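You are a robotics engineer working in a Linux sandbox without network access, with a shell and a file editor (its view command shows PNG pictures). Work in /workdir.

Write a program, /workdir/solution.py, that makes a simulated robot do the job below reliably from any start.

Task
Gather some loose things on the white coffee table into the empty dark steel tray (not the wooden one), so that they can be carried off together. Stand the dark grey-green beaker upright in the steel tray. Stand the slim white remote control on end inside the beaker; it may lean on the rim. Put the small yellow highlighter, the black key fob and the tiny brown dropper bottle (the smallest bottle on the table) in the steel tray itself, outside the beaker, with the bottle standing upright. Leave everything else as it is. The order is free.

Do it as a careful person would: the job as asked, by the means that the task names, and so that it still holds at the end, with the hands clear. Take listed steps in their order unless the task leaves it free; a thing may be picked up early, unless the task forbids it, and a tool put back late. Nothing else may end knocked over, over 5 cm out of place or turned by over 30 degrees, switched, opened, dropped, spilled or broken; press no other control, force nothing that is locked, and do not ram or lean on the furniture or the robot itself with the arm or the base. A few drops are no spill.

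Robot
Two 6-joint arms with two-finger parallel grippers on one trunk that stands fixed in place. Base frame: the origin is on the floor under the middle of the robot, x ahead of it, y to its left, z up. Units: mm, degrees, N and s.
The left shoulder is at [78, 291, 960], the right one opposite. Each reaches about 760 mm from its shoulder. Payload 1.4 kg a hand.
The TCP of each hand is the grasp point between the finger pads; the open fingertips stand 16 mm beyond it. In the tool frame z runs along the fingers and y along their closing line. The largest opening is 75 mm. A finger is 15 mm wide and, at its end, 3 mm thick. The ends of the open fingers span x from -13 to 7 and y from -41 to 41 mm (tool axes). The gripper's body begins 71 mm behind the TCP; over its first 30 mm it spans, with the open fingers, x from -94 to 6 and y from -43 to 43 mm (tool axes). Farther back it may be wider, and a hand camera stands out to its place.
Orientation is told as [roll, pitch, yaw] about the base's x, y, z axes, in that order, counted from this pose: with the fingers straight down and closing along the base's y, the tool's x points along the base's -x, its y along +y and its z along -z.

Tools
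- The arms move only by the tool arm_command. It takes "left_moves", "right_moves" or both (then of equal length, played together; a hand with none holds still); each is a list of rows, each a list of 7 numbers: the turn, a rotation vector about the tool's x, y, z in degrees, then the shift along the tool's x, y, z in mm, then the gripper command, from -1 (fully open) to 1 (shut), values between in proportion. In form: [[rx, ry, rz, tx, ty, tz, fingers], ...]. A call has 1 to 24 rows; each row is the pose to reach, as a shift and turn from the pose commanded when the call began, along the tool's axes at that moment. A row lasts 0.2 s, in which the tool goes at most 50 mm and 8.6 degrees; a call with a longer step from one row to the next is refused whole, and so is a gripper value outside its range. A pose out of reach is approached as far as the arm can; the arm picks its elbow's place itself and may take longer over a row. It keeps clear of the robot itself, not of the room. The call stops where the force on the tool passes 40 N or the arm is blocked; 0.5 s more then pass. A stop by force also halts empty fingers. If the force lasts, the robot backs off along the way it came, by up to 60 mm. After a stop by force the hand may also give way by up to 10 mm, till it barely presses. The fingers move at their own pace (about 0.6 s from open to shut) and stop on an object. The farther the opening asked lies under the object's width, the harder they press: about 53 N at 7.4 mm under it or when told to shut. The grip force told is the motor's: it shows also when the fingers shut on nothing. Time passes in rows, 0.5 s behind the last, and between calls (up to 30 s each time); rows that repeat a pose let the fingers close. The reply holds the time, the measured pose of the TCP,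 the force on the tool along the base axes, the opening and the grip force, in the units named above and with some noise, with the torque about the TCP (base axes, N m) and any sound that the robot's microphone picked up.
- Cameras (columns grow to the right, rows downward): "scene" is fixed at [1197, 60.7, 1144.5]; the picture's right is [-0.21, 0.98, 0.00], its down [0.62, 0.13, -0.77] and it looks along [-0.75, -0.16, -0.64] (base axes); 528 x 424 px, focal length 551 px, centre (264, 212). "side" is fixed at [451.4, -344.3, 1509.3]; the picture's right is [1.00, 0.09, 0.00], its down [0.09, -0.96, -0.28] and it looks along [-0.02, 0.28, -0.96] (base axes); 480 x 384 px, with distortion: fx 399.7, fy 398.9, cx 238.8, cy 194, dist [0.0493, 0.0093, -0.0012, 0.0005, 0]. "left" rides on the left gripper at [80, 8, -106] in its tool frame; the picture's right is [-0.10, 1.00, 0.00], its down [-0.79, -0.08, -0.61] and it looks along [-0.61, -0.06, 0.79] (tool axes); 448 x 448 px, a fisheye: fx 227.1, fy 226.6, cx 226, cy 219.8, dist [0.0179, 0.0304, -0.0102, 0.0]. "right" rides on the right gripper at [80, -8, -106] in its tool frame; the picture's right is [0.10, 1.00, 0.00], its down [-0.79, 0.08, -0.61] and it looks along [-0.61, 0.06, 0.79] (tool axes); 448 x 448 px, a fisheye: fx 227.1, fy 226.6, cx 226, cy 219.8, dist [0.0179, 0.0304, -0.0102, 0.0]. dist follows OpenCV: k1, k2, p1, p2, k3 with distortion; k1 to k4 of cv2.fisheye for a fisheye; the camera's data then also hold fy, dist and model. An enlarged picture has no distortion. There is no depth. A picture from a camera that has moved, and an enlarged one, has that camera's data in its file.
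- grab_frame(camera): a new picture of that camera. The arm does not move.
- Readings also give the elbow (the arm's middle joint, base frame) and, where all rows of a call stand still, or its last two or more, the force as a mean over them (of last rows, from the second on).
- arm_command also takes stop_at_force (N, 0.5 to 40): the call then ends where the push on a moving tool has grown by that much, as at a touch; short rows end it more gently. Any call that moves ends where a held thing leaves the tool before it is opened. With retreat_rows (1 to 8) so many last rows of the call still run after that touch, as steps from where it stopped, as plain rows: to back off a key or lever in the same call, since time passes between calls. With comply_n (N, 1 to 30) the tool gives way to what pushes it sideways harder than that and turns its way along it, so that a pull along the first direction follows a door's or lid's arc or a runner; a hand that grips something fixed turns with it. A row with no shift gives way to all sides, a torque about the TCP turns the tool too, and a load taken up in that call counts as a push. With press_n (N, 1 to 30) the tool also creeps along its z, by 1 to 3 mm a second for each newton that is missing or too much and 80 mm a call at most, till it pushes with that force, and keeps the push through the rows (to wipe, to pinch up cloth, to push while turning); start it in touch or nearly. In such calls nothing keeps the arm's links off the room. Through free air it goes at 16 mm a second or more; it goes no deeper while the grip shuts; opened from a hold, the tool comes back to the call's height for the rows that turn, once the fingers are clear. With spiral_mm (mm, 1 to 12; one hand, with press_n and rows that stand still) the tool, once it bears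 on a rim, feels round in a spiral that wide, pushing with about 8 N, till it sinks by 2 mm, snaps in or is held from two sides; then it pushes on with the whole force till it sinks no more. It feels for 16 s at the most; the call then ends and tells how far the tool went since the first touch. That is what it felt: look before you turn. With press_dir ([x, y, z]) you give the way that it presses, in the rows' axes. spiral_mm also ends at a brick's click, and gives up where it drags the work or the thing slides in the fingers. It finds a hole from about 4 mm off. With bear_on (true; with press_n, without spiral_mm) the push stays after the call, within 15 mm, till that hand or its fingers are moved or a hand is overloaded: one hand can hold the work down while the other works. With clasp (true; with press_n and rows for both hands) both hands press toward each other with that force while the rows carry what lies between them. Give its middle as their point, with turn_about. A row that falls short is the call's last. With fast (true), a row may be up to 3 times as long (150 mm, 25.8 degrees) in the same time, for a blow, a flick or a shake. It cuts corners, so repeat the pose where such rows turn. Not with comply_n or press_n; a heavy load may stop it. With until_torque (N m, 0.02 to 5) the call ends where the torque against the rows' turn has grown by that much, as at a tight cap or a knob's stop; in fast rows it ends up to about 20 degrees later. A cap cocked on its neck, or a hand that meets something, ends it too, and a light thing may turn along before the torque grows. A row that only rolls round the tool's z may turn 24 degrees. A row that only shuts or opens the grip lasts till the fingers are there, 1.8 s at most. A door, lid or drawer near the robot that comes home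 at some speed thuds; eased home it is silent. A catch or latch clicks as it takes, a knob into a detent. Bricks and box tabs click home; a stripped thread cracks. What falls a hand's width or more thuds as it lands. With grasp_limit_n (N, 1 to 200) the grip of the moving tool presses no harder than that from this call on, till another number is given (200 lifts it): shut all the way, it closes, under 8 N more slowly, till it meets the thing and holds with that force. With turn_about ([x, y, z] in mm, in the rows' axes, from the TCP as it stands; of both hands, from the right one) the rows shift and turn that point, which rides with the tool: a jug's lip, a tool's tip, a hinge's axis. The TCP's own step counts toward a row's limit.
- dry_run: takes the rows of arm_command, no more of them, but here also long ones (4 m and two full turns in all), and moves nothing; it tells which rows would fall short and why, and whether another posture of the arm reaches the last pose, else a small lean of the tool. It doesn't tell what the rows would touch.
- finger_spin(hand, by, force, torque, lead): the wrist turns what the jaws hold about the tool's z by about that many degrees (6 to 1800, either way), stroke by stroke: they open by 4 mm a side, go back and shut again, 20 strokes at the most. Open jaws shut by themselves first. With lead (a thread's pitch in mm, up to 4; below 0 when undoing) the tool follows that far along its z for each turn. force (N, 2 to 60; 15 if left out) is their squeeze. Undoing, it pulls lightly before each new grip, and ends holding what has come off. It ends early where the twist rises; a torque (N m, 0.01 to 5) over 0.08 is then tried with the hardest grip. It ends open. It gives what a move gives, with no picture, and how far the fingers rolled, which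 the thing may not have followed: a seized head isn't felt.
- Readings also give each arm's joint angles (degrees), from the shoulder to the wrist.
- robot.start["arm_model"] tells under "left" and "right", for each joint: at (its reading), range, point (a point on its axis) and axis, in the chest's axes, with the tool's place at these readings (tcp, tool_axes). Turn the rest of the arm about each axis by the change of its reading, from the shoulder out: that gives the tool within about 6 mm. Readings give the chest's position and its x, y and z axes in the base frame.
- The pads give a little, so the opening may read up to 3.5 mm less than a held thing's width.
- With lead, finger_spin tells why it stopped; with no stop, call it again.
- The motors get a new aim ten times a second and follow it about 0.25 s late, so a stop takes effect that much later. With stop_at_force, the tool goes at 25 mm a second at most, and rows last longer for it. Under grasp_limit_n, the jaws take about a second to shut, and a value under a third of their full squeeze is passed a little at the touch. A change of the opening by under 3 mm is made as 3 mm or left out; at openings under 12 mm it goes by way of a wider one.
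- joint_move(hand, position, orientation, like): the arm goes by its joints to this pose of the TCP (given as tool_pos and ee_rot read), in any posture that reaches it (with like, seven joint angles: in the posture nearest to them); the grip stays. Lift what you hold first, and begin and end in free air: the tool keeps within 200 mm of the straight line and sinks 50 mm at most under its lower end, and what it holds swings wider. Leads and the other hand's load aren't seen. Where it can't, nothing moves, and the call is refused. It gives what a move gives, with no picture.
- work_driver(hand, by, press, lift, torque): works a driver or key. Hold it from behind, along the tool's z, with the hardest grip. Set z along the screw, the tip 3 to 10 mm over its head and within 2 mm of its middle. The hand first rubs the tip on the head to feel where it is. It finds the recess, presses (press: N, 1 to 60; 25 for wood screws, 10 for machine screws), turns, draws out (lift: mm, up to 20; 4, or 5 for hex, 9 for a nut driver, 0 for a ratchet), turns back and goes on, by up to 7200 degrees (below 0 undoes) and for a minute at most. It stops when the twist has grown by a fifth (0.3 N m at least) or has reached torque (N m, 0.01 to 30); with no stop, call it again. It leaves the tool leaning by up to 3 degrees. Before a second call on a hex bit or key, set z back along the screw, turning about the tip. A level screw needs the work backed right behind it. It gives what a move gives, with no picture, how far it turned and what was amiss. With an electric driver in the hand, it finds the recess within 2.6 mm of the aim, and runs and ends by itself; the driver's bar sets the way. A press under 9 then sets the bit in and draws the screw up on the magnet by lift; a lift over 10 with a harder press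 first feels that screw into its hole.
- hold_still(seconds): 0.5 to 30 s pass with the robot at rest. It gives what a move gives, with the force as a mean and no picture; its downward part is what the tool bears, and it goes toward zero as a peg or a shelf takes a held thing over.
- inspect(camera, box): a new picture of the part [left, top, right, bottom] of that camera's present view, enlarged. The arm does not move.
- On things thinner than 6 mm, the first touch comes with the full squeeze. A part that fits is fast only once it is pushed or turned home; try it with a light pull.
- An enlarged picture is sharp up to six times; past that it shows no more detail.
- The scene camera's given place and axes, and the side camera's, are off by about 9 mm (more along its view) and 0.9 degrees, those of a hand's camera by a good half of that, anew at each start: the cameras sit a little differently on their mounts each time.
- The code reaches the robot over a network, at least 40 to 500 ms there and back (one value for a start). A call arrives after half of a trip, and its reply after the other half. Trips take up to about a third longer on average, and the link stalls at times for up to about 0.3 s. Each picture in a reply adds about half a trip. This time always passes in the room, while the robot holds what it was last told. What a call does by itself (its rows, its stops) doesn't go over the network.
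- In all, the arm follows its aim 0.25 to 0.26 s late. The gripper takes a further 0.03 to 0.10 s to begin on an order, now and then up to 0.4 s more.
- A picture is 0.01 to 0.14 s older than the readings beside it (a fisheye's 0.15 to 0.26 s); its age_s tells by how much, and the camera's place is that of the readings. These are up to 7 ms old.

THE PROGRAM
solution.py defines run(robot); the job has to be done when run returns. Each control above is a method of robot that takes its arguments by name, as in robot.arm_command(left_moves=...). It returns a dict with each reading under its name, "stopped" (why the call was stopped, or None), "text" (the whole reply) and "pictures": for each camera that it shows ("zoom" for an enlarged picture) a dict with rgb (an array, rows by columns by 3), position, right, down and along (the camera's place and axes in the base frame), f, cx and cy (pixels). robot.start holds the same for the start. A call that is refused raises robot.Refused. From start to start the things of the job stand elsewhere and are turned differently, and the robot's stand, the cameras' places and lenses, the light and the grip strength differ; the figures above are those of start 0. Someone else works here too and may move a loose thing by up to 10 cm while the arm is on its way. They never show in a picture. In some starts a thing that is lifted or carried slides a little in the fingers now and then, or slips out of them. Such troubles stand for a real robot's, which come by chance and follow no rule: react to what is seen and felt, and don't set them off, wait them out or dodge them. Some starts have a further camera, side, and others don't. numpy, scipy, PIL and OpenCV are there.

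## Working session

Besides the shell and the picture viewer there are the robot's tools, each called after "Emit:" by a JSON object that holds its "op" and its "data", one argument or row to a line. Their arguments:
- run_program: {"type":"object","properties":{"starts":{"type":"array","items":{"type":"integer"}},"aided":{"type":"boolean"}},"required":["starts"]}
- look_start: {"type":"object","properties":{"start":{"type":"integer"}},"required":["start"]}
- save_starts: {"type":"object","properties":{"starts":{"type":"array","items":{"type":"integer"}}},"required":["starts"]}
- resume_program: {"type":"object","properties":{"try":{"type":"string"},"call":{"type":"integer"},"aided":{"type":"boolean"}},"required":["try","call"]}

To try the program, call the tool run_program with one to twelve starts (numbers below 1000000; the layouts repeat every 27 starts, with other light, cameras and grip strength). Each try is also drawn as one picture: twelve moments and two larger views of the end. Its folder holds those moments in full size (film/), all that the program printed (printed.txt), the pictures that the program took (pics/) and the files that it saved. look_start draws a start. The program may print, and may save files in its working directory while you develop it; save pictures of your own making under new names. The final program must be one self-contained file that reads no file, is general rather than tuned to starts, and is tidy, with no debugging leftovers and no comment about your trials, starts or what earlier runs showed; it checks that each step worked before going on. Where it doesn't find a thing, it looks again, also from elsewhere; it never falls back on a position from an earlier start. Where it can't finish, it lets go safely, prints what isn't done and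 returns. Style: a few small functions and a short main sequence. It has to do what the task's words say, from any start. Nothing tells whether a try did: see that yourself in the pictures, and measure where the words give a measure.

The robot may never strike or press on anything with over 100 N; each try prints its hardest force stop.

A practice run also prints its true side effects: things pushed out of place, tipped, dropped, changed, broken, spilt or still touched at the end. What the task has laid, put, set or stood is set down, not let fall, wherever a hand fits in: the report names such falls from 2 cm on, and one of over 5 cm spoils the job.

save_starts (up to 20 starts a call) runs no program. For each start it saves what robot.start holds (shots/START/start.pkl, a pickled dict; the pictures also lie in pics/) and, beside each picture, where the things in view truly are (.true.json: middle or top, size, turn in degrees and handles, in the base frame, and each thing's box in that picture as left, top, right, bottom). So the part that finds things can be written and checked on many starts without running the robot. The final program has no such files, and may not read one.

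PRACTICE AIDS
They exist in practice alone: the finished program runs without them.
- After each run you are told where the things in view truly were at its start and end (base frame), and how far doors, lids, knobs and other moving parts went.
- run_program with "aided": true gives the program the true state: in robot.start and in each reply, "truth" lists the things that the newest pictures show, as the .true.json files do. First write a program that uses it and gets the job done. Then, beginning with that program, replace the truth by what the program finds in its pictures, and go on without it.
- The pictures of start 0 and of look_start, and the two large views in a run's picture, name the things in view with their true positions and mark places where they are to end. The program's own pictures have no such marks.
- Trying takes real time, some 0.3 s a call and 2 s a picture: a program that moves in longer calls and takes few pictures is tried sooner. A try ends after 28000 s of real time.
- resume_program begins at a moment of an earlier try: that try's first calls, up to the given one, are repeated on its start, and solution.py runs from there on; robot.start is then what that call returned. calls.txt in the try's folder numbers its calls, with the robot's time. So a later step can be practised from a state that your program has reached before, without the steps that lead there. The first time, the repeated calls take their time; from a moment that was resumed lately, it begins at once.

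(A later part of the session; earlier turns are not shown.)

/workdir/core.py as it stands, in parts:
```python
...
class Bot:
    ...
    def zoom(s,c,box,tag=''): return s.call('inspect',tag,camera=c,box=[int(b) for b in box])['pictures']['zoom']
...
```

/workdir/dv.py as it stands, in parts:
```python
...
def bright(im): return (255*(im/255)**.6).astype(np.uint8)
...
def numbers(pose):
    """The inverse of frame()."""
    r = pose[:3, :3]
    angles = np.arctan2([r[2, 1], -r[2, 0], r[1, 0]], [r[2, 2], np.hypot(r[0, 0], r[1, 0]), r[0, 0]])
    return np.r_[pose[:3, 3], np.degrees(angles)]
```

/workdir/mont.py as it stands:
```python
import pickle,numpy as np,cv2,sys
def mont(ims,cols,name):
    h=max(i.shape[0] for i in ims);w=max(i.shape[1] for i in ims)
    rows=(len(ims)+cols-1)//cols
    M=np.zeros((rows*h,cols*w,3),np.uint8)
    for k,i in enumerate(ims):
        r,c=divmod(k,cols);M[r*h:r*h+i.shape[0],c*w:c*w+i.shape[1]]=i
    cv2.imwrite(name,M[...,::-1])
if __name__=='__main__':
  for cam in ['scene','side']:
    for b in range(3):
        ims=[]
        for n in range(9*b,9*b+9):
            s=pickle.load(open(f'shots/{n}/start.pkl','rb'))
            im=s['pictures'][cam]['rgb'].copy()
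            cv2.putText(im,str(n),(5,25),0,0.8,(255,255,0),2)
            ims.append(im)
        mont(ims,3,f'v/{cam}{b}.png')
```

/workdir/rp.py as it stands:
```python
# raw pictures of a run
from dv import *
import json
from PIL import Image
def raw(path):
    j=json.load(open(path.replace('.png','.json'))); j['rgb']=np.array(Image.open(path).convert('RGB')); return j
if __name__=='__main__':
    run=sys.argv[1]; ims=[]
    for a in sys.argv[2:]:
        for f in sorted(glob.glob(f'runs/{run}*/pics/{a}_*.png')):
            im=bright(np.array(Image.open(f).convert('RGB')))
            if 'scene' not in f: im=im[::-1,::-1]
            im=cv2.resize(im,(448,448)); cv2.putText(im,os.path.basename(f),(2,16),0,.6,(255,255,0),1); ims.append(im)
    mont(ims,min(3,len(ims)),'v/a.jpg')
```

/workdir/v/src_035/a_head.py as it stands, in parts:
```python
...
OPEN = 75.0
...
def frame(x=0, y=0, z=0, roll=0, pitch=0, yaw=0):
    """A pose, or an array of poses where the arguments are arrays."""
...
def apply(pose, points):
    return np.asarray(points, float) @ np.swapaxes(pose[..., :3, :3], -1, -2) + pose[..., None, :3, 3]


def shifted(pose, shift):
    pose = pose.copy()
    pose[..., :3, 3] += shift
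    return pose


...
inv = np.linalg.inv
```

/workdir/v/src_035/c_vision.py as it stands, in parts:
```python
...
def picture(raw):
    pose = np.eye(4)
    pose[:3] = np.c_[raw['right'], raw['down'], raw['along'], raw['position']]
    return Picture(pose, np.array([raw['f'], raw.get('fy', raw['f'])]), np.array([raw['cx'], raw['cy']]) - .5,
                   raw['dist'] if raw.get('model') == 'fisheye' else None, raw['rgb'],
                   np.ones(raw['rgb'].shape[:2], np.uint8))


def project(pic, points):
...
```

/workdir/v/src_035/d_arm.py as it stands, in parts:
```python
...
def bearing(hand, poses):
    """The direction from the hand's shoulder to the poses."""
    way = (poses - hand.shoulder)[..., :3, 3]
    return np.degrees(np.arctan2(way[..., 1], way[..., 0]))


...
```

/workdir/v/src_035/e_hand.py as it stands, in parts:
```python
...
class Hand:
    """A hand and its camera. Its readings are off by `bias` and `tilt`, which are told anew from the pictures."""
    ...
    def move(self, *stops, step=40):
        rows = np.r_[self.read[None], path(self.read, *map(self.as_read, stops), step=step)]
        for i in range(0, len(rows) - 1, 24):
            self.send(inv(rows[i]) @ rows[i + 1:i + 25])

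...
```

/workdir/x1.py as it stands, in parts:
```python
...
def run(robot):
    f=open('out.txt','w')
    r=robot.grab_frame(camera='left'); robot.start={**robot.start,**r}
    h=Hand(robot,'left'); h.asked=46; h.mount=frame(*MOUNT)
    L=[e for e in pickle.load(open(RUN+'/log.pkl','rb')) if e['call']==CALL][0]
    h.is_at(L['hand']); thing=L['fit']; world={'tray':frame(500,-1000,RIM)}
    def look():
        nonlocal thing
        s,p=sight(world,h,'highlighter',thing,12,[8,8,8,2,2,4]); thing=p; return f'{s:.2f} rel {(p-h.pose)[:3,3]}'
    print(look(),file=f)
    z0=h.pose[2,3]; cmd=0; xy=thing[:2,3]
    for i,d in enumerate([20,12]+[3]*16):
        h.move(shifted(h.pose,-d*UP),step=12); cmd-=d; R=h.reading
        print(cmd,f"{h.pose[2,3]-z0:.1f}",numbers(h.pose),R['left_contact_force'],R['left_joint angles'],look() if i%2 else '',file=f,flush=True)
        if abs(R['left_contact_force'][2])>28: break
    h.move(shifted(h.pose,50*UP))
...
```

```bash
cd /workdir && cat dev.py; cat use.sh; cat lg.sh; cat sh.py
```

```text
# dev wrapper: logs the program's steps to out.txt, pictures to log.pkl / sheet*.jpg
from dv import *
import dv, traceback
G=vars(dv); LOG=[]; IMS=[]; S={}
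def P(*a): print(*a,file=S['f'],flush=True)
def N(p): return '['+' '.join(f'{v:.0f}' for v in numbers(p))+']'
def V(v): return '['+' '.join(f'{x:.1f}' for x in v)+']'
def wrap(owner,name):
    def deco(fn):
        get=(lambda:G[name]) if owner is None else (lambda:getattr(owner,name)); orig=get()
        new=lambda *a,**k: fn(orig,*a,**k)
        if owner is None: G[name]=new
        else: setattr(owner,name,new)
    return deco
class Spy:
    def __init__(s,r): s.r=r; s.start=r.start; s.Refused=r.Refused; s.n=0; s.truth=r.start.get('truth')
    def __getattr__(s,k):
        def call(**kw):
            s.n+=1; t0=time.time(); x=getattr(s.r,k)(**kw); S['T'][k]=S['T'].get(k,0)+time.time()-t0
            if s.n>S['max']: raise SystemError('too long')
            if x.get('truth'): s.truth=x['truth']
            t=x.get('text','')
            for l in t.split('\n'):
                if any(w in l.lower() for w in('sound','heard','thud','fell short','left the')): P('   !!',s.n,l[:200])
            if x.get('stopped'): P('   !! stopped',s.n,x['stopped'])
            return x
        return call
def tru(name):
    try:
        t=[t for t in S['r'].truth if t['name']==NAME[name] and 'centre' in t][0]
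        return f"true {t['centre']} y{t['yaw']:.0f} h{t['foot_top_z'][1]-t['foot_top_z'][0]:.0f}"
    except Exception: return ''
def show(pic,model,pose,txt):
    im=(bright(pic.rgb)*(.6+.4*pic.seen[...,None])).astype(np.uint8); overlay(pic,model,pose,im)
    im=cv2.resize(im[::-1,::-1],(224,224),interpolation=cv2.INTER_AREA); cv2.putText(im,f'{len(LOG)} {txt}',(2,14),0,.5,(255,255,0),1); IMS.append(im)
@wrap(Hand,'look')
def _(f,h,*a,**k):
    S['pic']=f(h,*a,**k); S['hp']=h.pose; S['h']=h; return S['pic']
def keep(kind,**k):
    LOG.append(dict(kind=kind,pic=tuple(S['pic']),hand=S['hp'],call=S['r'].n,truth=S['r'].truth,**k))
@wrap(None,'match')
def _(f,pic,name,pose,doubt,play,shades,pivot=None):
    s,p=f(pic,name,pose,doubt,play,shades,pivot); who=sys._getframe(2).f_code.co_name
    if who=='sight': who=sys._getframe(3).f_code.co_name
    show(pic,MODEL[name],p,f'{who[:5]} {name[:3]} {s:.2f}'); h=S['h']
    if pivot is None: txt=f'{N(p)} d{V(np.r_[(p-pose)[:3,3],numbers(p@inv(pose))[3:]])}'
    else: txt=f'{N(p)} in{N(inv(pivot)@pose)}>{N(inv(pivot)@p)} op {h.opening:.1f}'
    P(f'  #{len(LOG)} c{S["r"].n} {who} {name[:4]} {s:.2f} {txt}',tru(name))
    keep(who,name=name,pose=pose,fit=p,score=s,shades=shades,doubt=doubt,play=play,opening=h.opening); return s,p
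@wrap(None,'find_tray')
def _(f,pic,tilt=0):
    s,p=f(pic,tilt)
    if tilt: show(pic,MODEL['tray'],p,f'tray {s:.2f}'); P(f' #{len(LOG)} c{S["r"].n} tray {s:.2f} {N(p)}'); keep('tray',fit=p,score=s)
    else:
        S['afar']=f'afar {s:.2f} {N(at_height(pic,p,RIM))[:-1]}]'
        if sys._getframe(3).f_code.co_name=='put_down':
            S['pic']=pic; show(pic._replace(),MODEL['tray'],p,f'afar {s:.2f}'); P(f'  #{len(LOG)}',S['afar']); keep('afar',fit=p,score=s)
    return s,p
@wrap(None,'take_bearings')
def _(f,world,h,*a):
    p=f(world,h,*a); P('   ',h.side,S['afar'],'bias',V(h.bias),V(Rotation.from_matrix(h.tilt).as_rotvec(degrees=True)),tru('tray')); return p
@wrap(None,'refine')
def _(f,*a,**k):
    S['last']=f(*a,**k); return S['last']
@wrap(None,'remote_in_beaker')
def _(f,world,h):
    p=f(world,h); s,e=S['last']; show(S['pic'],REMOTE_END,e,f'end {s:.2f}'); P(f'  #{len(LOG)} c{S["r"].n} remote end {s:.2f}',tru('remote')); keep('end',fit=e,score=s); return p
@wrap(None,'replan')
def _(f,world,p):
    q=f(world,p); H=q.end; P(f'   replan cost {q.cost:.0f} hand {N(H)} thing {N(H@inv(p.hand.pose)@world[p.name])} bias {V(p.hand.bias)}'); return q
@wrap(Hand,'send')
def _(f,h,steps):
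    b=h.pose; f(h,steps); S.setdefault('tr',[]).append(f'{(h.pose-b)[2,3]:.0f}/{h.push:.0f}')
@wrap(None,'lower')
def _(f,h,goal,beyond,early=12):
    S['tr']=[]; t=f(h,goal,beyond,early); P(f'  c{S["r"].n} lower {N(goal)} off {V((numbers(h.pose)-numbers(goal))[:3])} {"touch" if t else "free"} slack {h.slack(h.pose):.0f}',*S['tr'][-8:])
    spy()
    if early>30 and S['r'].truth:
        S['r'].grab_frame(camera=h.side); P('     entry',tru('remote'),tru('beaker'))
    return t
def spy(name=None):
    if not S['r'].truth: return
    S['r'].grab_frame(camera='scene'); t=tru('tray')
    if t!=S.get('tray'): P('     TRAY',t)
    S['tray']=t
    if name: P('     now',tru(name))
@wrap(None,'slide')
def _(f,world,p):
    S['tr']=[]
    try: f(world,p)
    finally: P('   slid',N(p.goal),*S['tr'][-2:]); spy(p.name)
@wrap(None,'lower')
def _(f,h,goal,beyond,early=12):
    t=f(h,goal,beyond,early); fr=sys._getframe(2)
    if fr.f_code.co_name=='slide':
        w,n=fr.f_locals['world'],fr.f_locals['name']; pic=h.look(surroundings(n,w[n],30),between=True); show(pic,MODEL[n],w[n],'touch'); P(f'  #{len(LOG)} touch',N(h.pose)); keep('touch')
    return t
@wrap(None,'recover')
def _(f,world,h):
    P('   recover at',N(h.pose),'opening',h.opening); spy(h.load); f(world,h); spy()
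@wrap(None,'approach')
def _(f,world,p):
    P(f'c{S["r"].n} t{time.time()-S["t"]:.0f} PLAN {p.hand.side} {p.name} {p.places.__name__} cost {p.cost:.0f} from {N(world[p.name]@p.grasp)} to {N(p.end)}')
    return f(world,p)
@wrap(Hand,'calibrate')
def _(f,h):
    f(h); P(h.side,'mount',V(h.mount[:3,3]))
G['print']=lambda *a: (P('>>',*a),print(*a))
def run(robot,fn=None):
    S.update(T={},max=1300,f=open('out.txt','w'),r=Spy(robot),t=time.time()); LOG.clear(); IMS.clear()
    try: (fn or dv.run)(S['r'])
    except Exception: P(traceback.format_exc())
    P(f'end c{S["r"].n} t{time.time()-S["t"]:.0f} cpu{time.process_time():.0f}',{k:round(v) for k,v in S['T'].items()})
    pickle.dump(LOG,open('log.pkl','wb'))
    for i in range(0,len(IMS),42): mont(IMS[i:i+42],7,f'sheet{i//42}.jpg')
#!/bin/bash
# makes solution.py a stub for a dev module
printf "import sys; sys.path.insert(0,'/workdir')\nfrom ${1:-dev} import run\n" > /workdir/solution.py
#!/bin/bash
# compact log: without survey lines unless -a
if [ "$2" = -a ]; then cat runs/$1*/out.txt; else grep -v -e ' locate ' -e '^ #' -e 'mount' runs/$1*/out.txt; fi | sed -e 's/ true \[/ T[/' -e 's/\.0\b//g' -e 's/-0\b/0/g' -e 's/, / /g' | cut -c1-190
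# sh.py RUN i j k ... : shows logged looks with their fits
from dv import *
ims=[]
for a in sys.argv[1:]:
    if not a.isdigit(): L=pickle.load(open(glob.glob(f'runs/{a}*')[0]+'/log.pkl','rb')); continue
    e=L[int(a)]; pic=Picture(*e['pic']); im=(bright(pic.rgb)*(.7+.3*pic.seen[...,None])).astype(np.uint8); m=MODEL[e.get('name','tray')]
    if 'pose' in e and 'name' in e: overlay(pic,m,e['pose'],im,(0,255,0))
    if 'fit' in e: overlay(pic,m,e['fit'],im)
    im=cv2.resize(im[::-1,::-1],(400,400),interpolation=cv2.INTER_AREA); cv2.putText(im,f"{a} {e.get('score',0):.2f}",(2,14),0,.5,(255,255,0),1); ims.append(im)
mont(ims,min(len(ims),4 if len(ims)>6 else 3),'v/a.jpg')
```

```bash
cd /workdir && ./use.sh && python rp.py 042_start400 194 211 237 266 294 315 339 362 412 && echo ok
```

```text
ok
```

View /workdir/v/a.jpg

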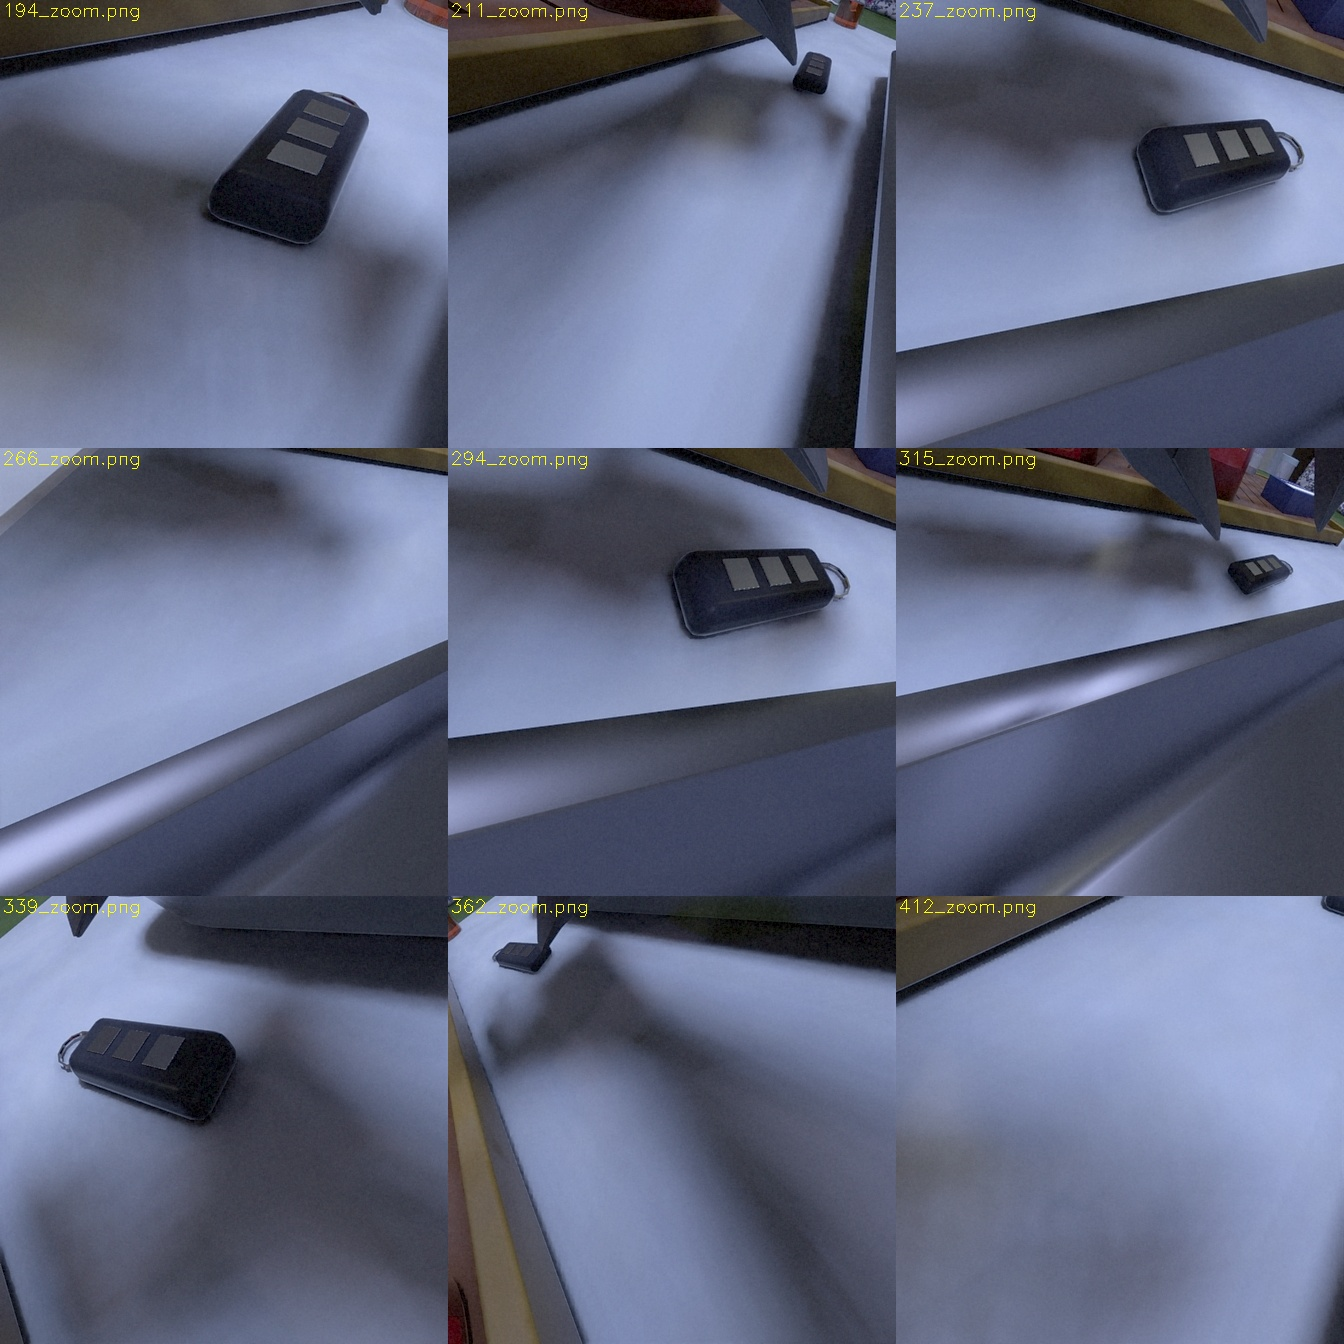

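Emit:
{"op": "run_program", "data": {
  "starts": [400],
  "aided": true
}}

```text
start 400: the program ran to its end; ended at 533 s after 412 calls; force stops 0; side effects: none; picture: runs/043_start400/film.png
truly, at the start (base frame, mm): dark green beaker middle [615.0, -319.0, 479.0], turned 22.0 degrees; steel tray top [495.0, 18.0, 427.0], turned 90.0 degrees; remote control middle [378.0, -308.0, 433.0], turned -101.0 degrees; tea cup top [615.0, -319.0, 430.0], turned 22.0 degrees; small highlighter middle [410.0, 234.0, 431.0], turned -44.0 degrees; key fob middle [641.0, 231.0, 432.0], turned 14.0 degrees; dropper bottle middle [330.0, 190.0, 459.0], turned -90.0 degrees; lid middle [330.0, 190.0, 488.0], turned -90.0 degrees; tall red tea tin lid middle [417.0, 385.0, 667.0], turned -92.0 degrees; tall red tea tin middle [417.0, 385.0, 569.0], turned -92.0 degrees; round red tea caddy lid middle [586.0, 374.0, 634.0], turned -90.0 degrees; steel tray middle [495.0, 18.0, 449.0], turned 90.0 degrees; orange tea tin lid middle [414.0, 479.0, 630.0], turned -92.0 degrees; round red tea caddy middle [586.0, 374.0, 548.0], turned -90.0 degrees; slim red tea caddy lid middle [539.0, 462.0, 614.0], turned -90.0 degrees; orange tea tin middle [414.0, 479.0, 548.0], turned -92.0 degrees
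truly, at the end (base frame, mm): dark green beaker middle [534.0, -21.0, 483.0], turned 20.0 degrees; steel tray top [496.0, 18.0, 427.0], turned 90.0 degrees; remote control middle [536.0, -20.0, 501.0], turned -3.0 degrees; tea cup top [534.0, -21.0, 434.0], turned 20.0 degrees; small highlighter middle [369.0, 12.0, 435.0], turned 60.0 degrees; key fob middle [724.0, 224.0, 432.0], turned 12.0 degrees; dropper bottle middle [490.0, 66.0, 463.0], turned -52.0 degrees; tall red tea tin lid middle [417.0, 385.0, 667.0], turned -92.0 degrees; orange tea tin lid middle [414.0, 479.0, 630.0], turned -92.0 degrees; tall red tea tin middle [417.0, 385.0, 569.0], turned -92.0 degrees; round red tea caddy lid middle [586.0, 374.0, 634.0], turned -90.0 degrees; slim red tea caddy lid middle [539.0, 462.0, 614.0], turned -90.0 degrees; orange tea tin middle [414.0, 479.0, 548.0], turned -92.0 degrees; slim red tea caddy middle [539.0, 462.0, 537.0], turned -90.0 degrees; round red tea caddy middle [586.0, 374.0, 548.0], turned -90.0 degrees; lid middle [490.0, 66.0, 492.0], turned -52.0 degrees
the fob did not come to rest as it should
the fob did not come to rest as it should
Not in place: fob
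```

```bash
cd /workdir && ./lg.sh 043 -a | grep -n -i -e fob -e slid -e touch -e lower -e TRAY -e '!!' | cut -c1-200 | tail -50
```

```text
3: #0 c17 tray 0.64 [490 36 477 1 -1 1]
7:  #3 c24 locate fob 0.26 [369 161 441 -12 0 179] d[1.4 -2 8.3 12.2 0.7 0.2] T[641 231 432] y14 h15
8:  #4 c26 locate fob 0.31 [383 133 483 13 -1 -3] d[-13 -29.6 50.3 12.9 -1.7 -1.1] T[641 231 432] y14 h15
10: #6 c38 tray 0.61 [476 32 458 1 5 3]
12:  #7 c41 locate fob 0.77 [630 232 441 2 2 13] d[-6.4 0.5 8.8 1.1 2.6 0.1] T[641 231 432] y14 h15
15:c45 t163 PLAN left bottle tray_places cost 7 from [337 205 462 0 -25 -75] to [505 93 466 0 -25 -56]
17:  c64 lower [337 205 462 0 -25 -75] off [0.1 0.5 0.8] free slack 22 -48/5 -2/4 0/1 -23/3 -3/2 -3/3 -4/3 -3/2
18:     TRAY T[495 18 449] y90 h48
24:  c97 lower [495 80 452 0 -29 -38] off [5.3 -2.1 2] touch slack 9 -3/5 -3/1 -4/5 -3/6 -2/7 0/6 0/8 1/-2
25:     TRAY T[496 18 449] y90 h48
27:c103 t324 PLAN left highlighter tray_places cost 7 from [417 245 441 0 0 -45] to [388 22 445 0 0 -161]
29:  c126 lower [417 245 441 0 0 -45] off [1.3 0.6 2.1] touch slack 13 -20/5 -3/3 -2/4 -3/7 -3/0 0/6 0/8 0/-2
35:  c155 lower [382 18 447 -3 -5 59] off [0 0.9 7.3] touch slack 12 -4/5 -2/4 -2/5 -4/5 -2/7 0/6 0/13 1/-2
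37:c161 t464 PLAN left fob nearer_places cost 26 from [621 202 478 -41 -38 37] to [451 212 478 -41 -38 37]
38:  #20 c168 approach fob 0.73 [645 229 426 -3 1 11] d[8.3 -3.4 -6.5 -2.9 0.4 -1.4] T[641 231 432] y14 h15
39:  c181 lower [621 202 478 -41 -38 37] off [-3 0 -2.1] touch slack 1 -4/9 -5/6 -1/-1 -4/5 -1/4 0/4 -2/7 0/0
40:  #21 touch [618 202 476 -42 -38 37]
41:   slid [457 243 432 0 0 11] 0/0 -1/0
43:  #22 c189 confirm fob 0.09 [467 254 446 -3 -7 23] d[10.2 10.7 13.3 -1.1 -7.3 11.6] T[641 231 432] y14 h15
44:>> the fob did not come to rest as it should
46: #23 c198 tray 0.58 [497 30 486 0 0 -1]
48:  #24 c201 locate fob 0.78 [632 230 442 1 2 13] d[-6.9 -1.2 9.8 0.6 2.4 0.1] T[641 231 432] y14 h15
51:c205 t559 PLAN left fob nearer_places cost 26 from [643 220 482 -42 -21 81] to [463 230 482 -42 -21 81]
52:  #27 c211 approach fob 0.69 [648 227 425 -3 2 13] d[8.4 -4.9 -7.2 -2.9 1.4 0.1] T[641 231 432] y14 h15
53:  c227 lower [638 218 483 -50 -24 83] off [-3.4 0.2 -4.2] touch slack 1 -2/5 -3/10 -4/5 -2/10 -2/5 0/4 0/2 -2/-3
54:  #28 touch [634 218 479 -50 -24 83]
55:   slid [459 252 432 0 0 13] -2/-3 -3/0
57:  #29 c235 confirm fob 0.25 [475 272 422 -22 26 15] d[15.4 19.4 -10 -27.3 20.7 2.2] T[724 224 432] y12 h15
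58:>> the fob did not come to rest as it should
60: #30 c244 tray 0.58 [494 28 481 0 0 -1]
62:  #31 c247 locate fob 0.77 [713 221 442 2 2 11] d[-9.2 -1 9.5 1.3 2.2 0.9] T[724 224 432] y12 h15
65:c255 t687 PLAN right beaker tray_places cost 5 from [599 -350 527 5 -20 -17] to [539 -39 531 5 -20 -18]
68:  c281 lower [590 -345 527 5 -20 -32] off [0.2 0 0.5] free slack 8 -26/7 1/4 -2/-3 -22/6 -4/7 -3/4 -2/4 -3/5
69:     TRAY 
75:  c314 lower [516 -43 535 1 -16 -34] off [3.6 2 -1.6] touch slack 4 -2/3 -4/7 -3/5 -2/5 -1/4 -1/8 0/-1 0/-5
76:     TRAY T[496 18 449] y90 h48
80:  c339 lower [370 -349 442 0 10 -102] off [0.7 0.8 3.3] touch slack 19 -12/5 -25/4 -3/4 -3/3 -2/6 0/5 0/10 0/-1
81:     TRAY 
90:  c377 lower [531 -10 634 -2 -76 4] off [0.3 0.9 0.7] free slack 13 -3/4 -3/4 -3/3 -3/4 -3/3 -2/3 -4/3 -2/3
91:     TRAY T[496 18 449] y90 h48
93:  c391 lower [531 -10 554 -2 -76 4] off [1 0.9 2.5] touch slack 12 -3/5 -3/7 -3/4 -3/4 -2/5 0/5 0/8 1/-4
94: #46 c401 tray 0.53 [500 31 475 0 1 -1]
101:>> Not in place: fob
```

```bash
cd /workdir && python sh.py 043 20 21 22 27 28 29 && sed -n 36,64p runs/043_start400/out.txt | cut -c1-200
```

```text
Traceback (most recent call last):
  File "/workdir/sh.py", line 6, in <module>
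    e=L[int(a)]; pic=Picture(*e['pic']); im=(bright(pic.rgb)*(.7+.3*pic.seen[...,None])).astype(np.uint8); m=MODEL[e.get('name','tray')]
      ^
NameError: name 'L' is not defined
```

View /workdir/v/a.jpg

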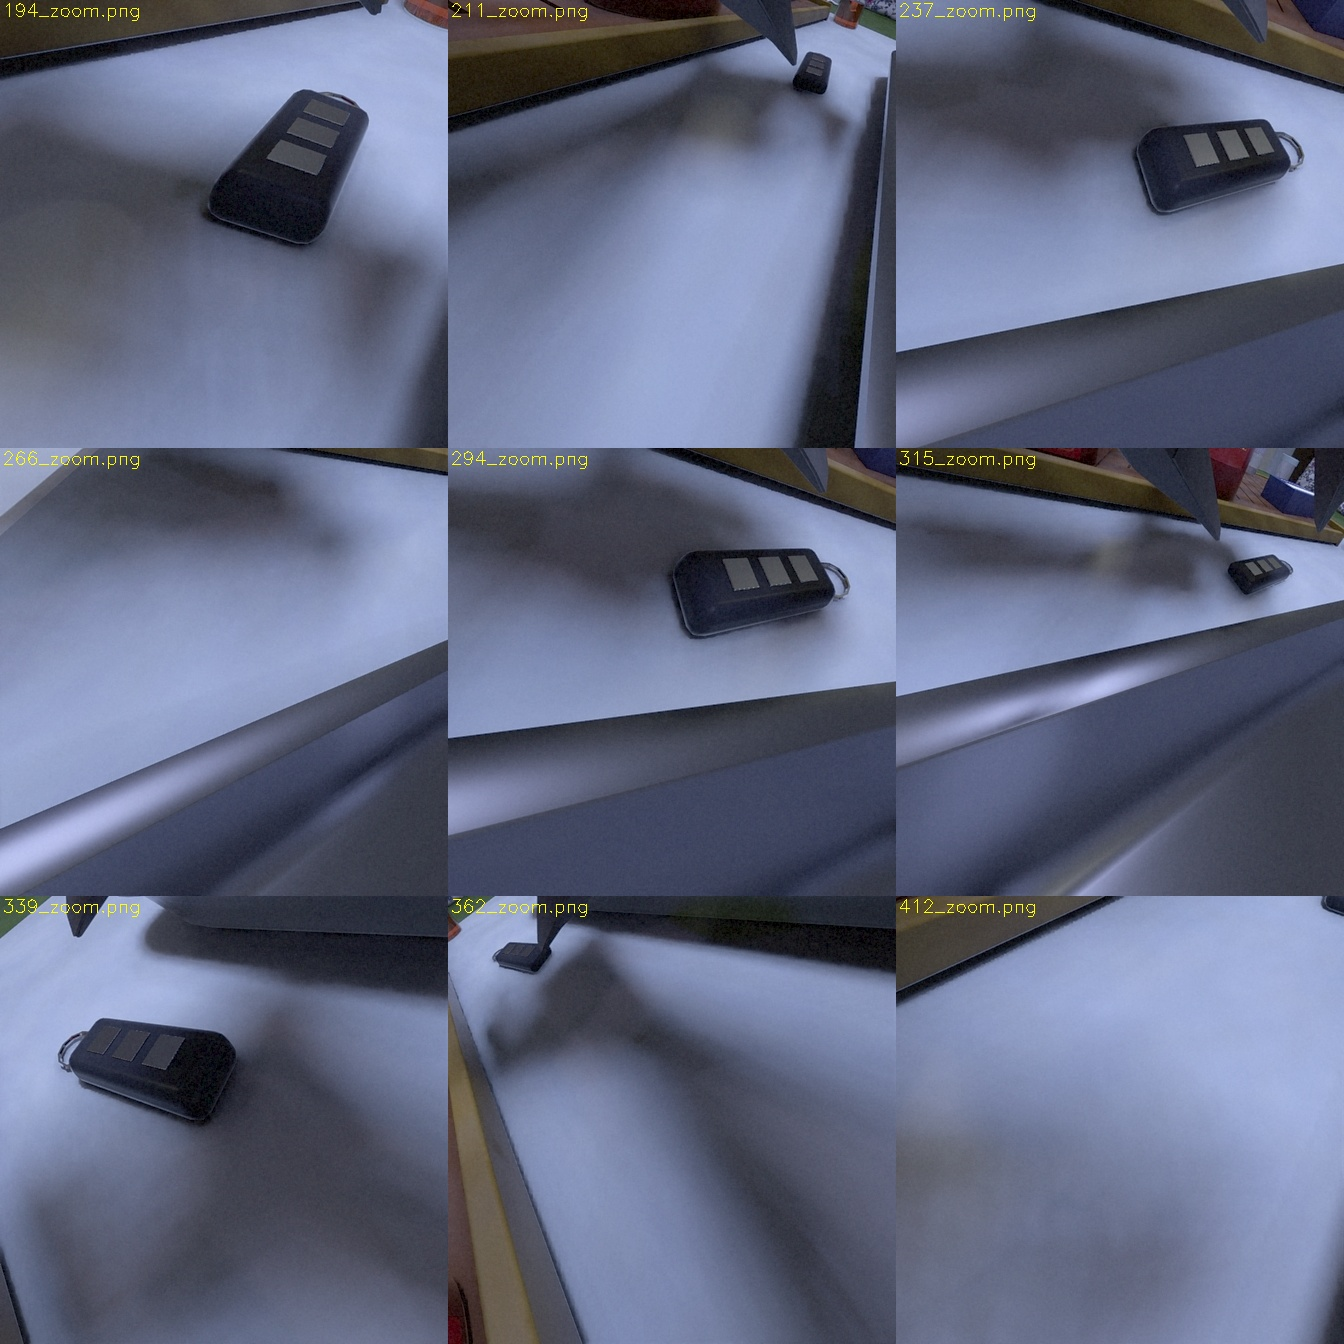

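```bash
cd /workdir && python sh.py 043_ 20 21 22 27 28 29 && echo ok
```

```text
ok
```

View /workdir/v/a.jpg

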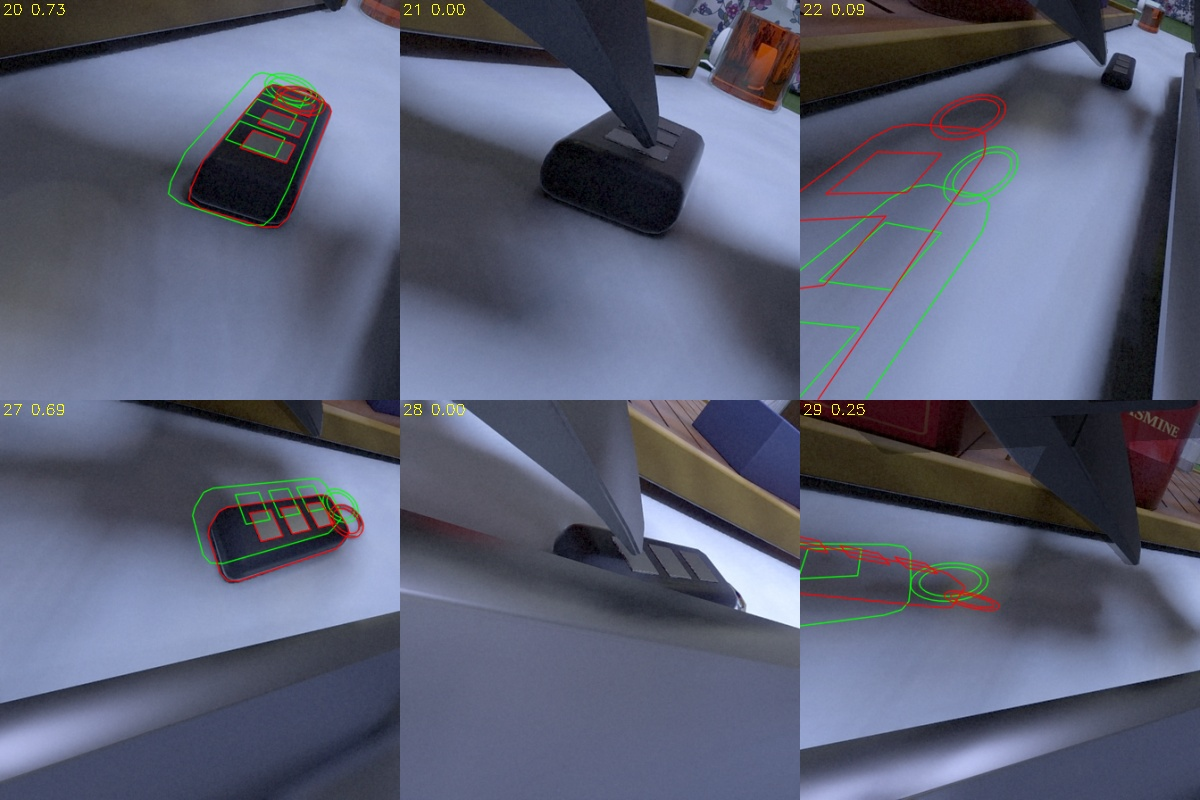

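```bash
cd /workdir; cat probe.py; echo ------; cat p3.py; echo -----; cat dv.py; sed -n 176,192p runs/043_start400/calls.txt; sed -n 222,236p runs/043_start400/calls.txt; grep -n -A12 'PLAN left fob' runs/040_start247/out.txt | cut -c1-180; cat runs/041*/printed.txt | head -40
```

```text
from dv import *
def run(robot):
    r=robot.start; f=open('out.txt','w')
    for s in SIDES: print(s,r[s+'_tool_pos'],r[s+'_ee_rot'],r[s+'_opening'],r[s+'_contact_force'],file=f)
    a=robot.inspect(camera='scene',box=[220,150,440,370]); b=robot.grab_frame(camera='left')
    for t in b.get('truth',[]):
        if t['name'] in NAME.values() and 'centre' in t: print(t['name'],t['centre'],t['yaw'],t['foot_top_z'],file=f)
    mont([cv2.resize(bright(a['pictures']['zoom']['rgb']),(448,448)),bright(b['pictures']['left']['rgb'])[::-1,::-1]],2,'probe.jpg')
------
from dv import *
def run(robot):
    ims=[]
    def tell(tag):
        b=robot.grab_frame(camera='left'); ims.append(bright(b['pictures']['left']['rgb'])[::-1,::-1]); q=robot.hold_still(seconds=.5)
        print(tag,q['left_tool_pos'],q['left_ee_rot'],q['left_opening'],[(t['centre'],t['yaw']) for t in b['truth'] if t['name']=='key fob' and 'centre' in t])
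    tell('before'); robot.arm_command(left_moves=[[0,0,0,0,0,0,1]]); tell('shut')
    mont(ims,2,'probe.jpg')
-----
# dev helpers: loads the src parts into this namespace
import glob,pickle,time,sys,os
for _f in sorted(glob.glob('/workdir/src/[a-y]_*.py')): exec(compile(open(_f).read(),_f,'exec'))
from mont import mont
np.set_printoptions(precision=1,suppress=True,linewidth=200)
NAME={'remote':'remote control','fob':'key fob','highlighter':'small highlighter','bottle':'dropper bottle','beaker':'dark green beaker','tray':'steel tray'}
def true_pose(T,k):
    t=[t for t in T if t['name']==NAME[k] and 'centre' in t][0]
    if k=='tray': return frame(*t['centre'][:2],RIM,yaw=(t['yaw']+180)%180-90)
    P=frame(*t['centre'][:2],t['foot_top_z'][0]+SIZE[k][2]/2,yaw=t['yaw'] if k not in('bottle','beaker') else 0)
    return P@frame(-12) if k=='fob' else P
def bright(im): return (255*(im/255)**.6).astype(np.uint8)
def overlay(pic,model,T,im,col=(255,0,0)):
    for pts0,c,marks in model:
        for pts in [pts0]+[f[0] for f in marks]:
            cv2.polylines(im,[cv2.convexHull((project(pic,apply(T,pts)).clip(-1e4,1e4)*16).astype(np.int32))],True,col,1,cv2.LINE_AA,4)
def hand_of(r,h): return frame(*r[h+'_tool_pos'],*r[h+'_ee_rot'])
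def pics(pat):
    for f in sorted(glob.glob(pat)):
        last={}
        for tag,r in pickle.load(open(f,'rb')):
            last={**last,**r}
            if tag!='start':
                for c,p in r.get('pictures',{}).items(): yield f.split('/')[1],tag,picture(p),last
def numbers(pose):
    """The inverse of frame()."""
    r = pose[:3, :3]
    angles = np.arctan2([r[2, 1], -r[2, 0], r[1, 0]], [r[2, 2], np.hypot(r[0, 0], r[1, 0]), r[0, 0]])
    return np.r_[pose[:3, 3], np.degrees(angles)]


176 235.2 s arm_command
177 236.1 s arm_command
178 237.0 s arm_command
179 237.9 s arm_command
180 238.8 s arm_command
181 239.8 s arm_command
182 240.0 s grab_frame
183 241.2 s hold_still
184 241.4 s inspect
185 243.1 s arm_command
186 243.2 s grab_frame
187 244.4 s arm_command
188 245.7 s hold_still
189 245.9 s inspect
190 247.4 s grab_frame
191 248.7 s arm_command
192 248.9 s grab_frame
222 291.8 s arm_command
223 292.6 s arm_command
224 293.5 s arm_command
225 294.4 s arm_command
226 295.3 s arm_command
227 296.2 s arm_command
228 296.4 s grab_frame
229 297.7 s hold_still
230 297.9 s inspect
231 299.5 s arm_command
232 299.8 s grab_frame
233 301.0 s arm_command
234 302.2 s hold_still
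235 302.4 s inspect
236 303.9 s grab_frame
36:c158 t612 PLAN left fob tray_places cost 16 from [588 293 442 0 -40 -4] to [398 89 458 -0 -27 -52]
37-  #21 c168 approach fob 0.55 [619 287 431 1 1 176] d[3.3 -3.6 -1.8 -1.2 -0.5 -0.5] 
38-  c181 lower [588 293 442 0 -40 -4] off [0.4 -0.1 2.4] touch slack 3 -20/10 -3/6 -3/5 -3/6 -2/5 -0/17 -0/19 1/-3
39->> the fob is not in the hand
40-   recover at [578 292 473 -1 -39 -4] opening 0.0
41- #22 c191 tray 0.60 [488 66 472 0 -0 8]
42-    left afar 0.53 [491 54 473 0 -0 8] bias [-1.5 -13.2 -8.1] [0.3 -0.9 -3.9] 
43-  #23 c194 locate fob 0.28 [586 -50 466 -13 -2 12] d[-27.0 17.6 33.2 -12.6 -4.3 3.1] 
44-  #24 c196 locate fob 0.19 [375 8 433 -1 0 109] d[-0.0 -0.6 0.4 0.1 -0.9 0.4] 
45-  #25 c198 locate high 0.75 [367 26 455 -1 -3 109] d[2.6 -4.3 20.4 3.0 0.2 0.5] 
46-  #26 c200 locate bott 0.58 [483 118 458 2 4 -25] d[2.2 1.3 -6.4 3.3 2.8 -0.1] 
47- #27 c211 tray 0.60 [490 55 473 -0 0 8]
48-    right afar 0.51 [491 54 473 0 -0 8] bias [-7.9 -8.8 2.9] [-1.5 -0.7 -0.5] 
before [591.1, 269.4, 436.9] [-1.0, -39.1, -0.2] 58.0 [([684.0, 264.0, 432.0], 176.0)]
shut [590.4, 268.8, 436.3] [-1.3, -39.2, -0.2] 0.0 [([684.0, 264.0, 432.0], 176.0)]
```

```bash
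cd /workdir && cat > p4.py <<'E'
from dv import *
def run(robot):
    h=Hand.__new__(Hand); h.robot,h.side,h.reading=robot,'left',robot.hold_still(seconds=.5)
    h.bias,h.tilt,h.mount,h.asked=np.zeros(3),np.eye(3),np.eye(4),OPEN
    ims=[]; f=open('out.txt','w')
    def tell(tag):
        h.reading=robot.hold_still(seconds=.5)
        b=robot.grab_frame(camera='scene'); pic=picture(b['pictures']['scene'])
        fob=[(t['centre'],t['yaw']) for t in b['truth'] if t['name']=='key fob' and 'centre' in t]
        uv=project(pic,[630,232,440]); z=robot.inspect(camera='scene',box=[int(uv[0]-35),int(uv[1]-40),int(uv[0]+35),int(uv[1]+30)])
        im=cv2.resize(bright(z['pictures']['zoom']['rgb']),(400,400)); cv2.putText(im,tag,(2,16),0,.6,(255,255,0),1); ims.append(im)
        tips=apply(h.pose,[[-7,38.5,-16],[-7,-38.5,-16]]); tip=tips[tips[:,2].argmin()]
        print(tag,numbers(h.pose),'tip',tip,'F',h.reading['left_contact_force'],h.reading['left_joint angles'],fob,file=f,flush=True)
    tell('start')
    wrist=frame(*apply(h.pose,[[44,0,240]])[0],yaw=bearing(h,h.pose)); start=h.pose
    for a in (3,6,10,15):
        bent=wrist@frame(pitch=a)@inv(wrist)@start
        h.move(bent,step=20); tell(f'bend{a}')
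    h.move(shifted(bent,[-30,0,0]),step=20); tell('pull')
    mont(ims,3,'probe.jpg')
E
./use.sh p4
```

```text
(no output)
```

Emit:
{"op": "resume_program", "data": {
  "try": "043_start400",
  "call": 184,
  "aided": true
}}

```text
start 400: the program crashed; ended at 256 s after 17 calls; force stops 0; side effects: key fob is still touched; picture: runs/044_start400/film.png
truly, at the start (base frame, mm): dark green beaker middle [615.0, -319.0, 479.0], turned 22.0 degrees; steel tray top [495.0, 18.0, 427.0], turned 90.0 degrees; remote control middle [378.0, -308.0, 433.0], turned -101.0 degrees; tea cup top [615.0, -319.0, 430.0], turned 22.0 degrees; small highlighter middle [410.0, 234.0, 431.0], turned -44.0 degrees; key fob middle [641.0, 231.0, 432.0], turned 14.0 degrees; dropper bottle middle [330.0, 190.0, 459.0], turned -90.0 degrees; lid middle [330.0, 190.0, 488.0], turned -90.0 degrees; tall red tea tin lid middle [417.0, 385.0, 667.0], turned -92.0 degrees; tall red tea tin middle [417.0, 385.0, 569.0], turned -92.0 degrees; round red tea caddy lid middle [586.0, 374.0, 634.0], turned -90.0 degrees; steel tray middle [495.0, 18.0, 449.0], turned 90.0 degrees; orange tea tin lid middle [414.0, 479.0, 630.0], turned -92.0 degrees; round red tea caddy middle [586.0, 374.0, 548.0], turned -90.0 degrees; slim red tea caddy lid middle [539.0, 462.0, 614.0], turned -90.0 degrees; orange tea tin middle [414.0, 479.0, 548.0], turned -92.0 degrees
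truly, at the end (base frame, mm): dark green beaker middle [615.0, -319.0, 479.0], turned 22.0 degrees; steel tray top [496.0, 18.0, 427.0], turned 90.0 degrees; remote control middle [378.0, -308.0, 433.0], turned -101.0 degrees; tea cup top [615.0, -319.0, 430.0], turned 22.0 degrees; small highlighter middle [369.0, 12.0, 435.0], turned 60.0 degrees; key fob middle [640.0, 231.0, 432.0], turned 14.0 degrees; dropper bottle middle [490.0, 66.0, 463.0], turned -52.0 degrees; lid middle [490.0, 66.0, 492.0], turned -52.0 degrees; round red tea caddy middle [586.0, 374.0, 548.0], turned -90.0 degrees; steel tray middle [496.0, 18.0, 449.0], turned 90.0 degrees; round red tea caddy lid middle [586.0, 374.0, 634.0], turned -90.0 degrees; navy box middle [777.0, 394.0, 480.0], turned -80.0 degrees; tall red tea tin middle [417.0, 385.0, 569.0], turned -92.0 degrees; slim red tea caddy middle [539.0, 462.0, 537.0], turned -90.0 degrees; wooden tea tray middle [613.0, 502.0, 447.0], turned -92.0 degrees; slim red tea caddy lid middle [539.0, 462.0, 614.0], turned -90.0 degrees
Traceback (most recent call last):
  File "/workdir/p4.py", line 18, in run
    h.move(bent,step=20); tell(f'bend{a}')
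    ~~~~~~^^^^^^^^^^^^^^
  File "/workdir/src/e_hand.py", line 75, in move
    self.send(inv(rows[i]) @ rows[i + 1:i + 25])
    ~~~~~~~~~^^^^^^^^^^^^^^^^^^^^^^^^^^^^^^^^^^^
  File "/workdir/src/e_hand.py", line 70, in send
    raise Setback(f"the {self.side} arm was stopped: {self.reading['stopped']}")
dv.Setback: the left arm was stopped: stopped in row 3 (left hand): the arm was blocked (hand on something outside); the commanded pose is now the measured one
```

```bash
cd /workdir && cat runs/044*/out.txt; python - <<'E'
from dv import *
from PIL import Image
ims=[cv2.resize(bright(np.array(Image.open(f).convert('RGB'))),(400,400)) for f in sorted(glob.glob('runs/044*/pics/*zoom.png'))[-4:]]
mont(ims,4,'v/a.jpg')
E
```

```text
start [614.6 192.9 457.5 -37.3 -35.1  38.5] tip [613.3 218.6 424. ] F [0.2, 0.6, -0.8] [6.6, 117.0, 0.0, 39.6, -25.7, 84.0, 35.6] [([641.0, 231.0, 432.0], 14.0)]
bend3 [613.4 193.  457.2 -36.9 -34.8  38.2] tip [611.9 218.8 423.7] F [-0.6, 0.8, -0.8] [6.6, 116.6, 0.0, 40.2, -25.4, 84.0, 35.6] [([641.0, 231.0, 432.0], 14.0)]
bend6 [611.8 194.  457.  -34.4 -33.   36.8] tip [608.7 220.1 423.9] F [-0.5, 0.1, 2.5] [6.6, 116.0, 0.0, 39.0, -21.0, 84.2, 35.4] [([641.0, 231.0, 432.0], 14.0)]
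bend10 [609.7 196.  456.8 -33.4 -32.3  36.3] tip [606.  222.2 423.9] F [2.3, -0.7, 3.3] [6.4, 115.3, 0.0, 39.7, -19.9, 84.2, 35.2] [([641.0, 231.0, 432.0], 14.0)]
```

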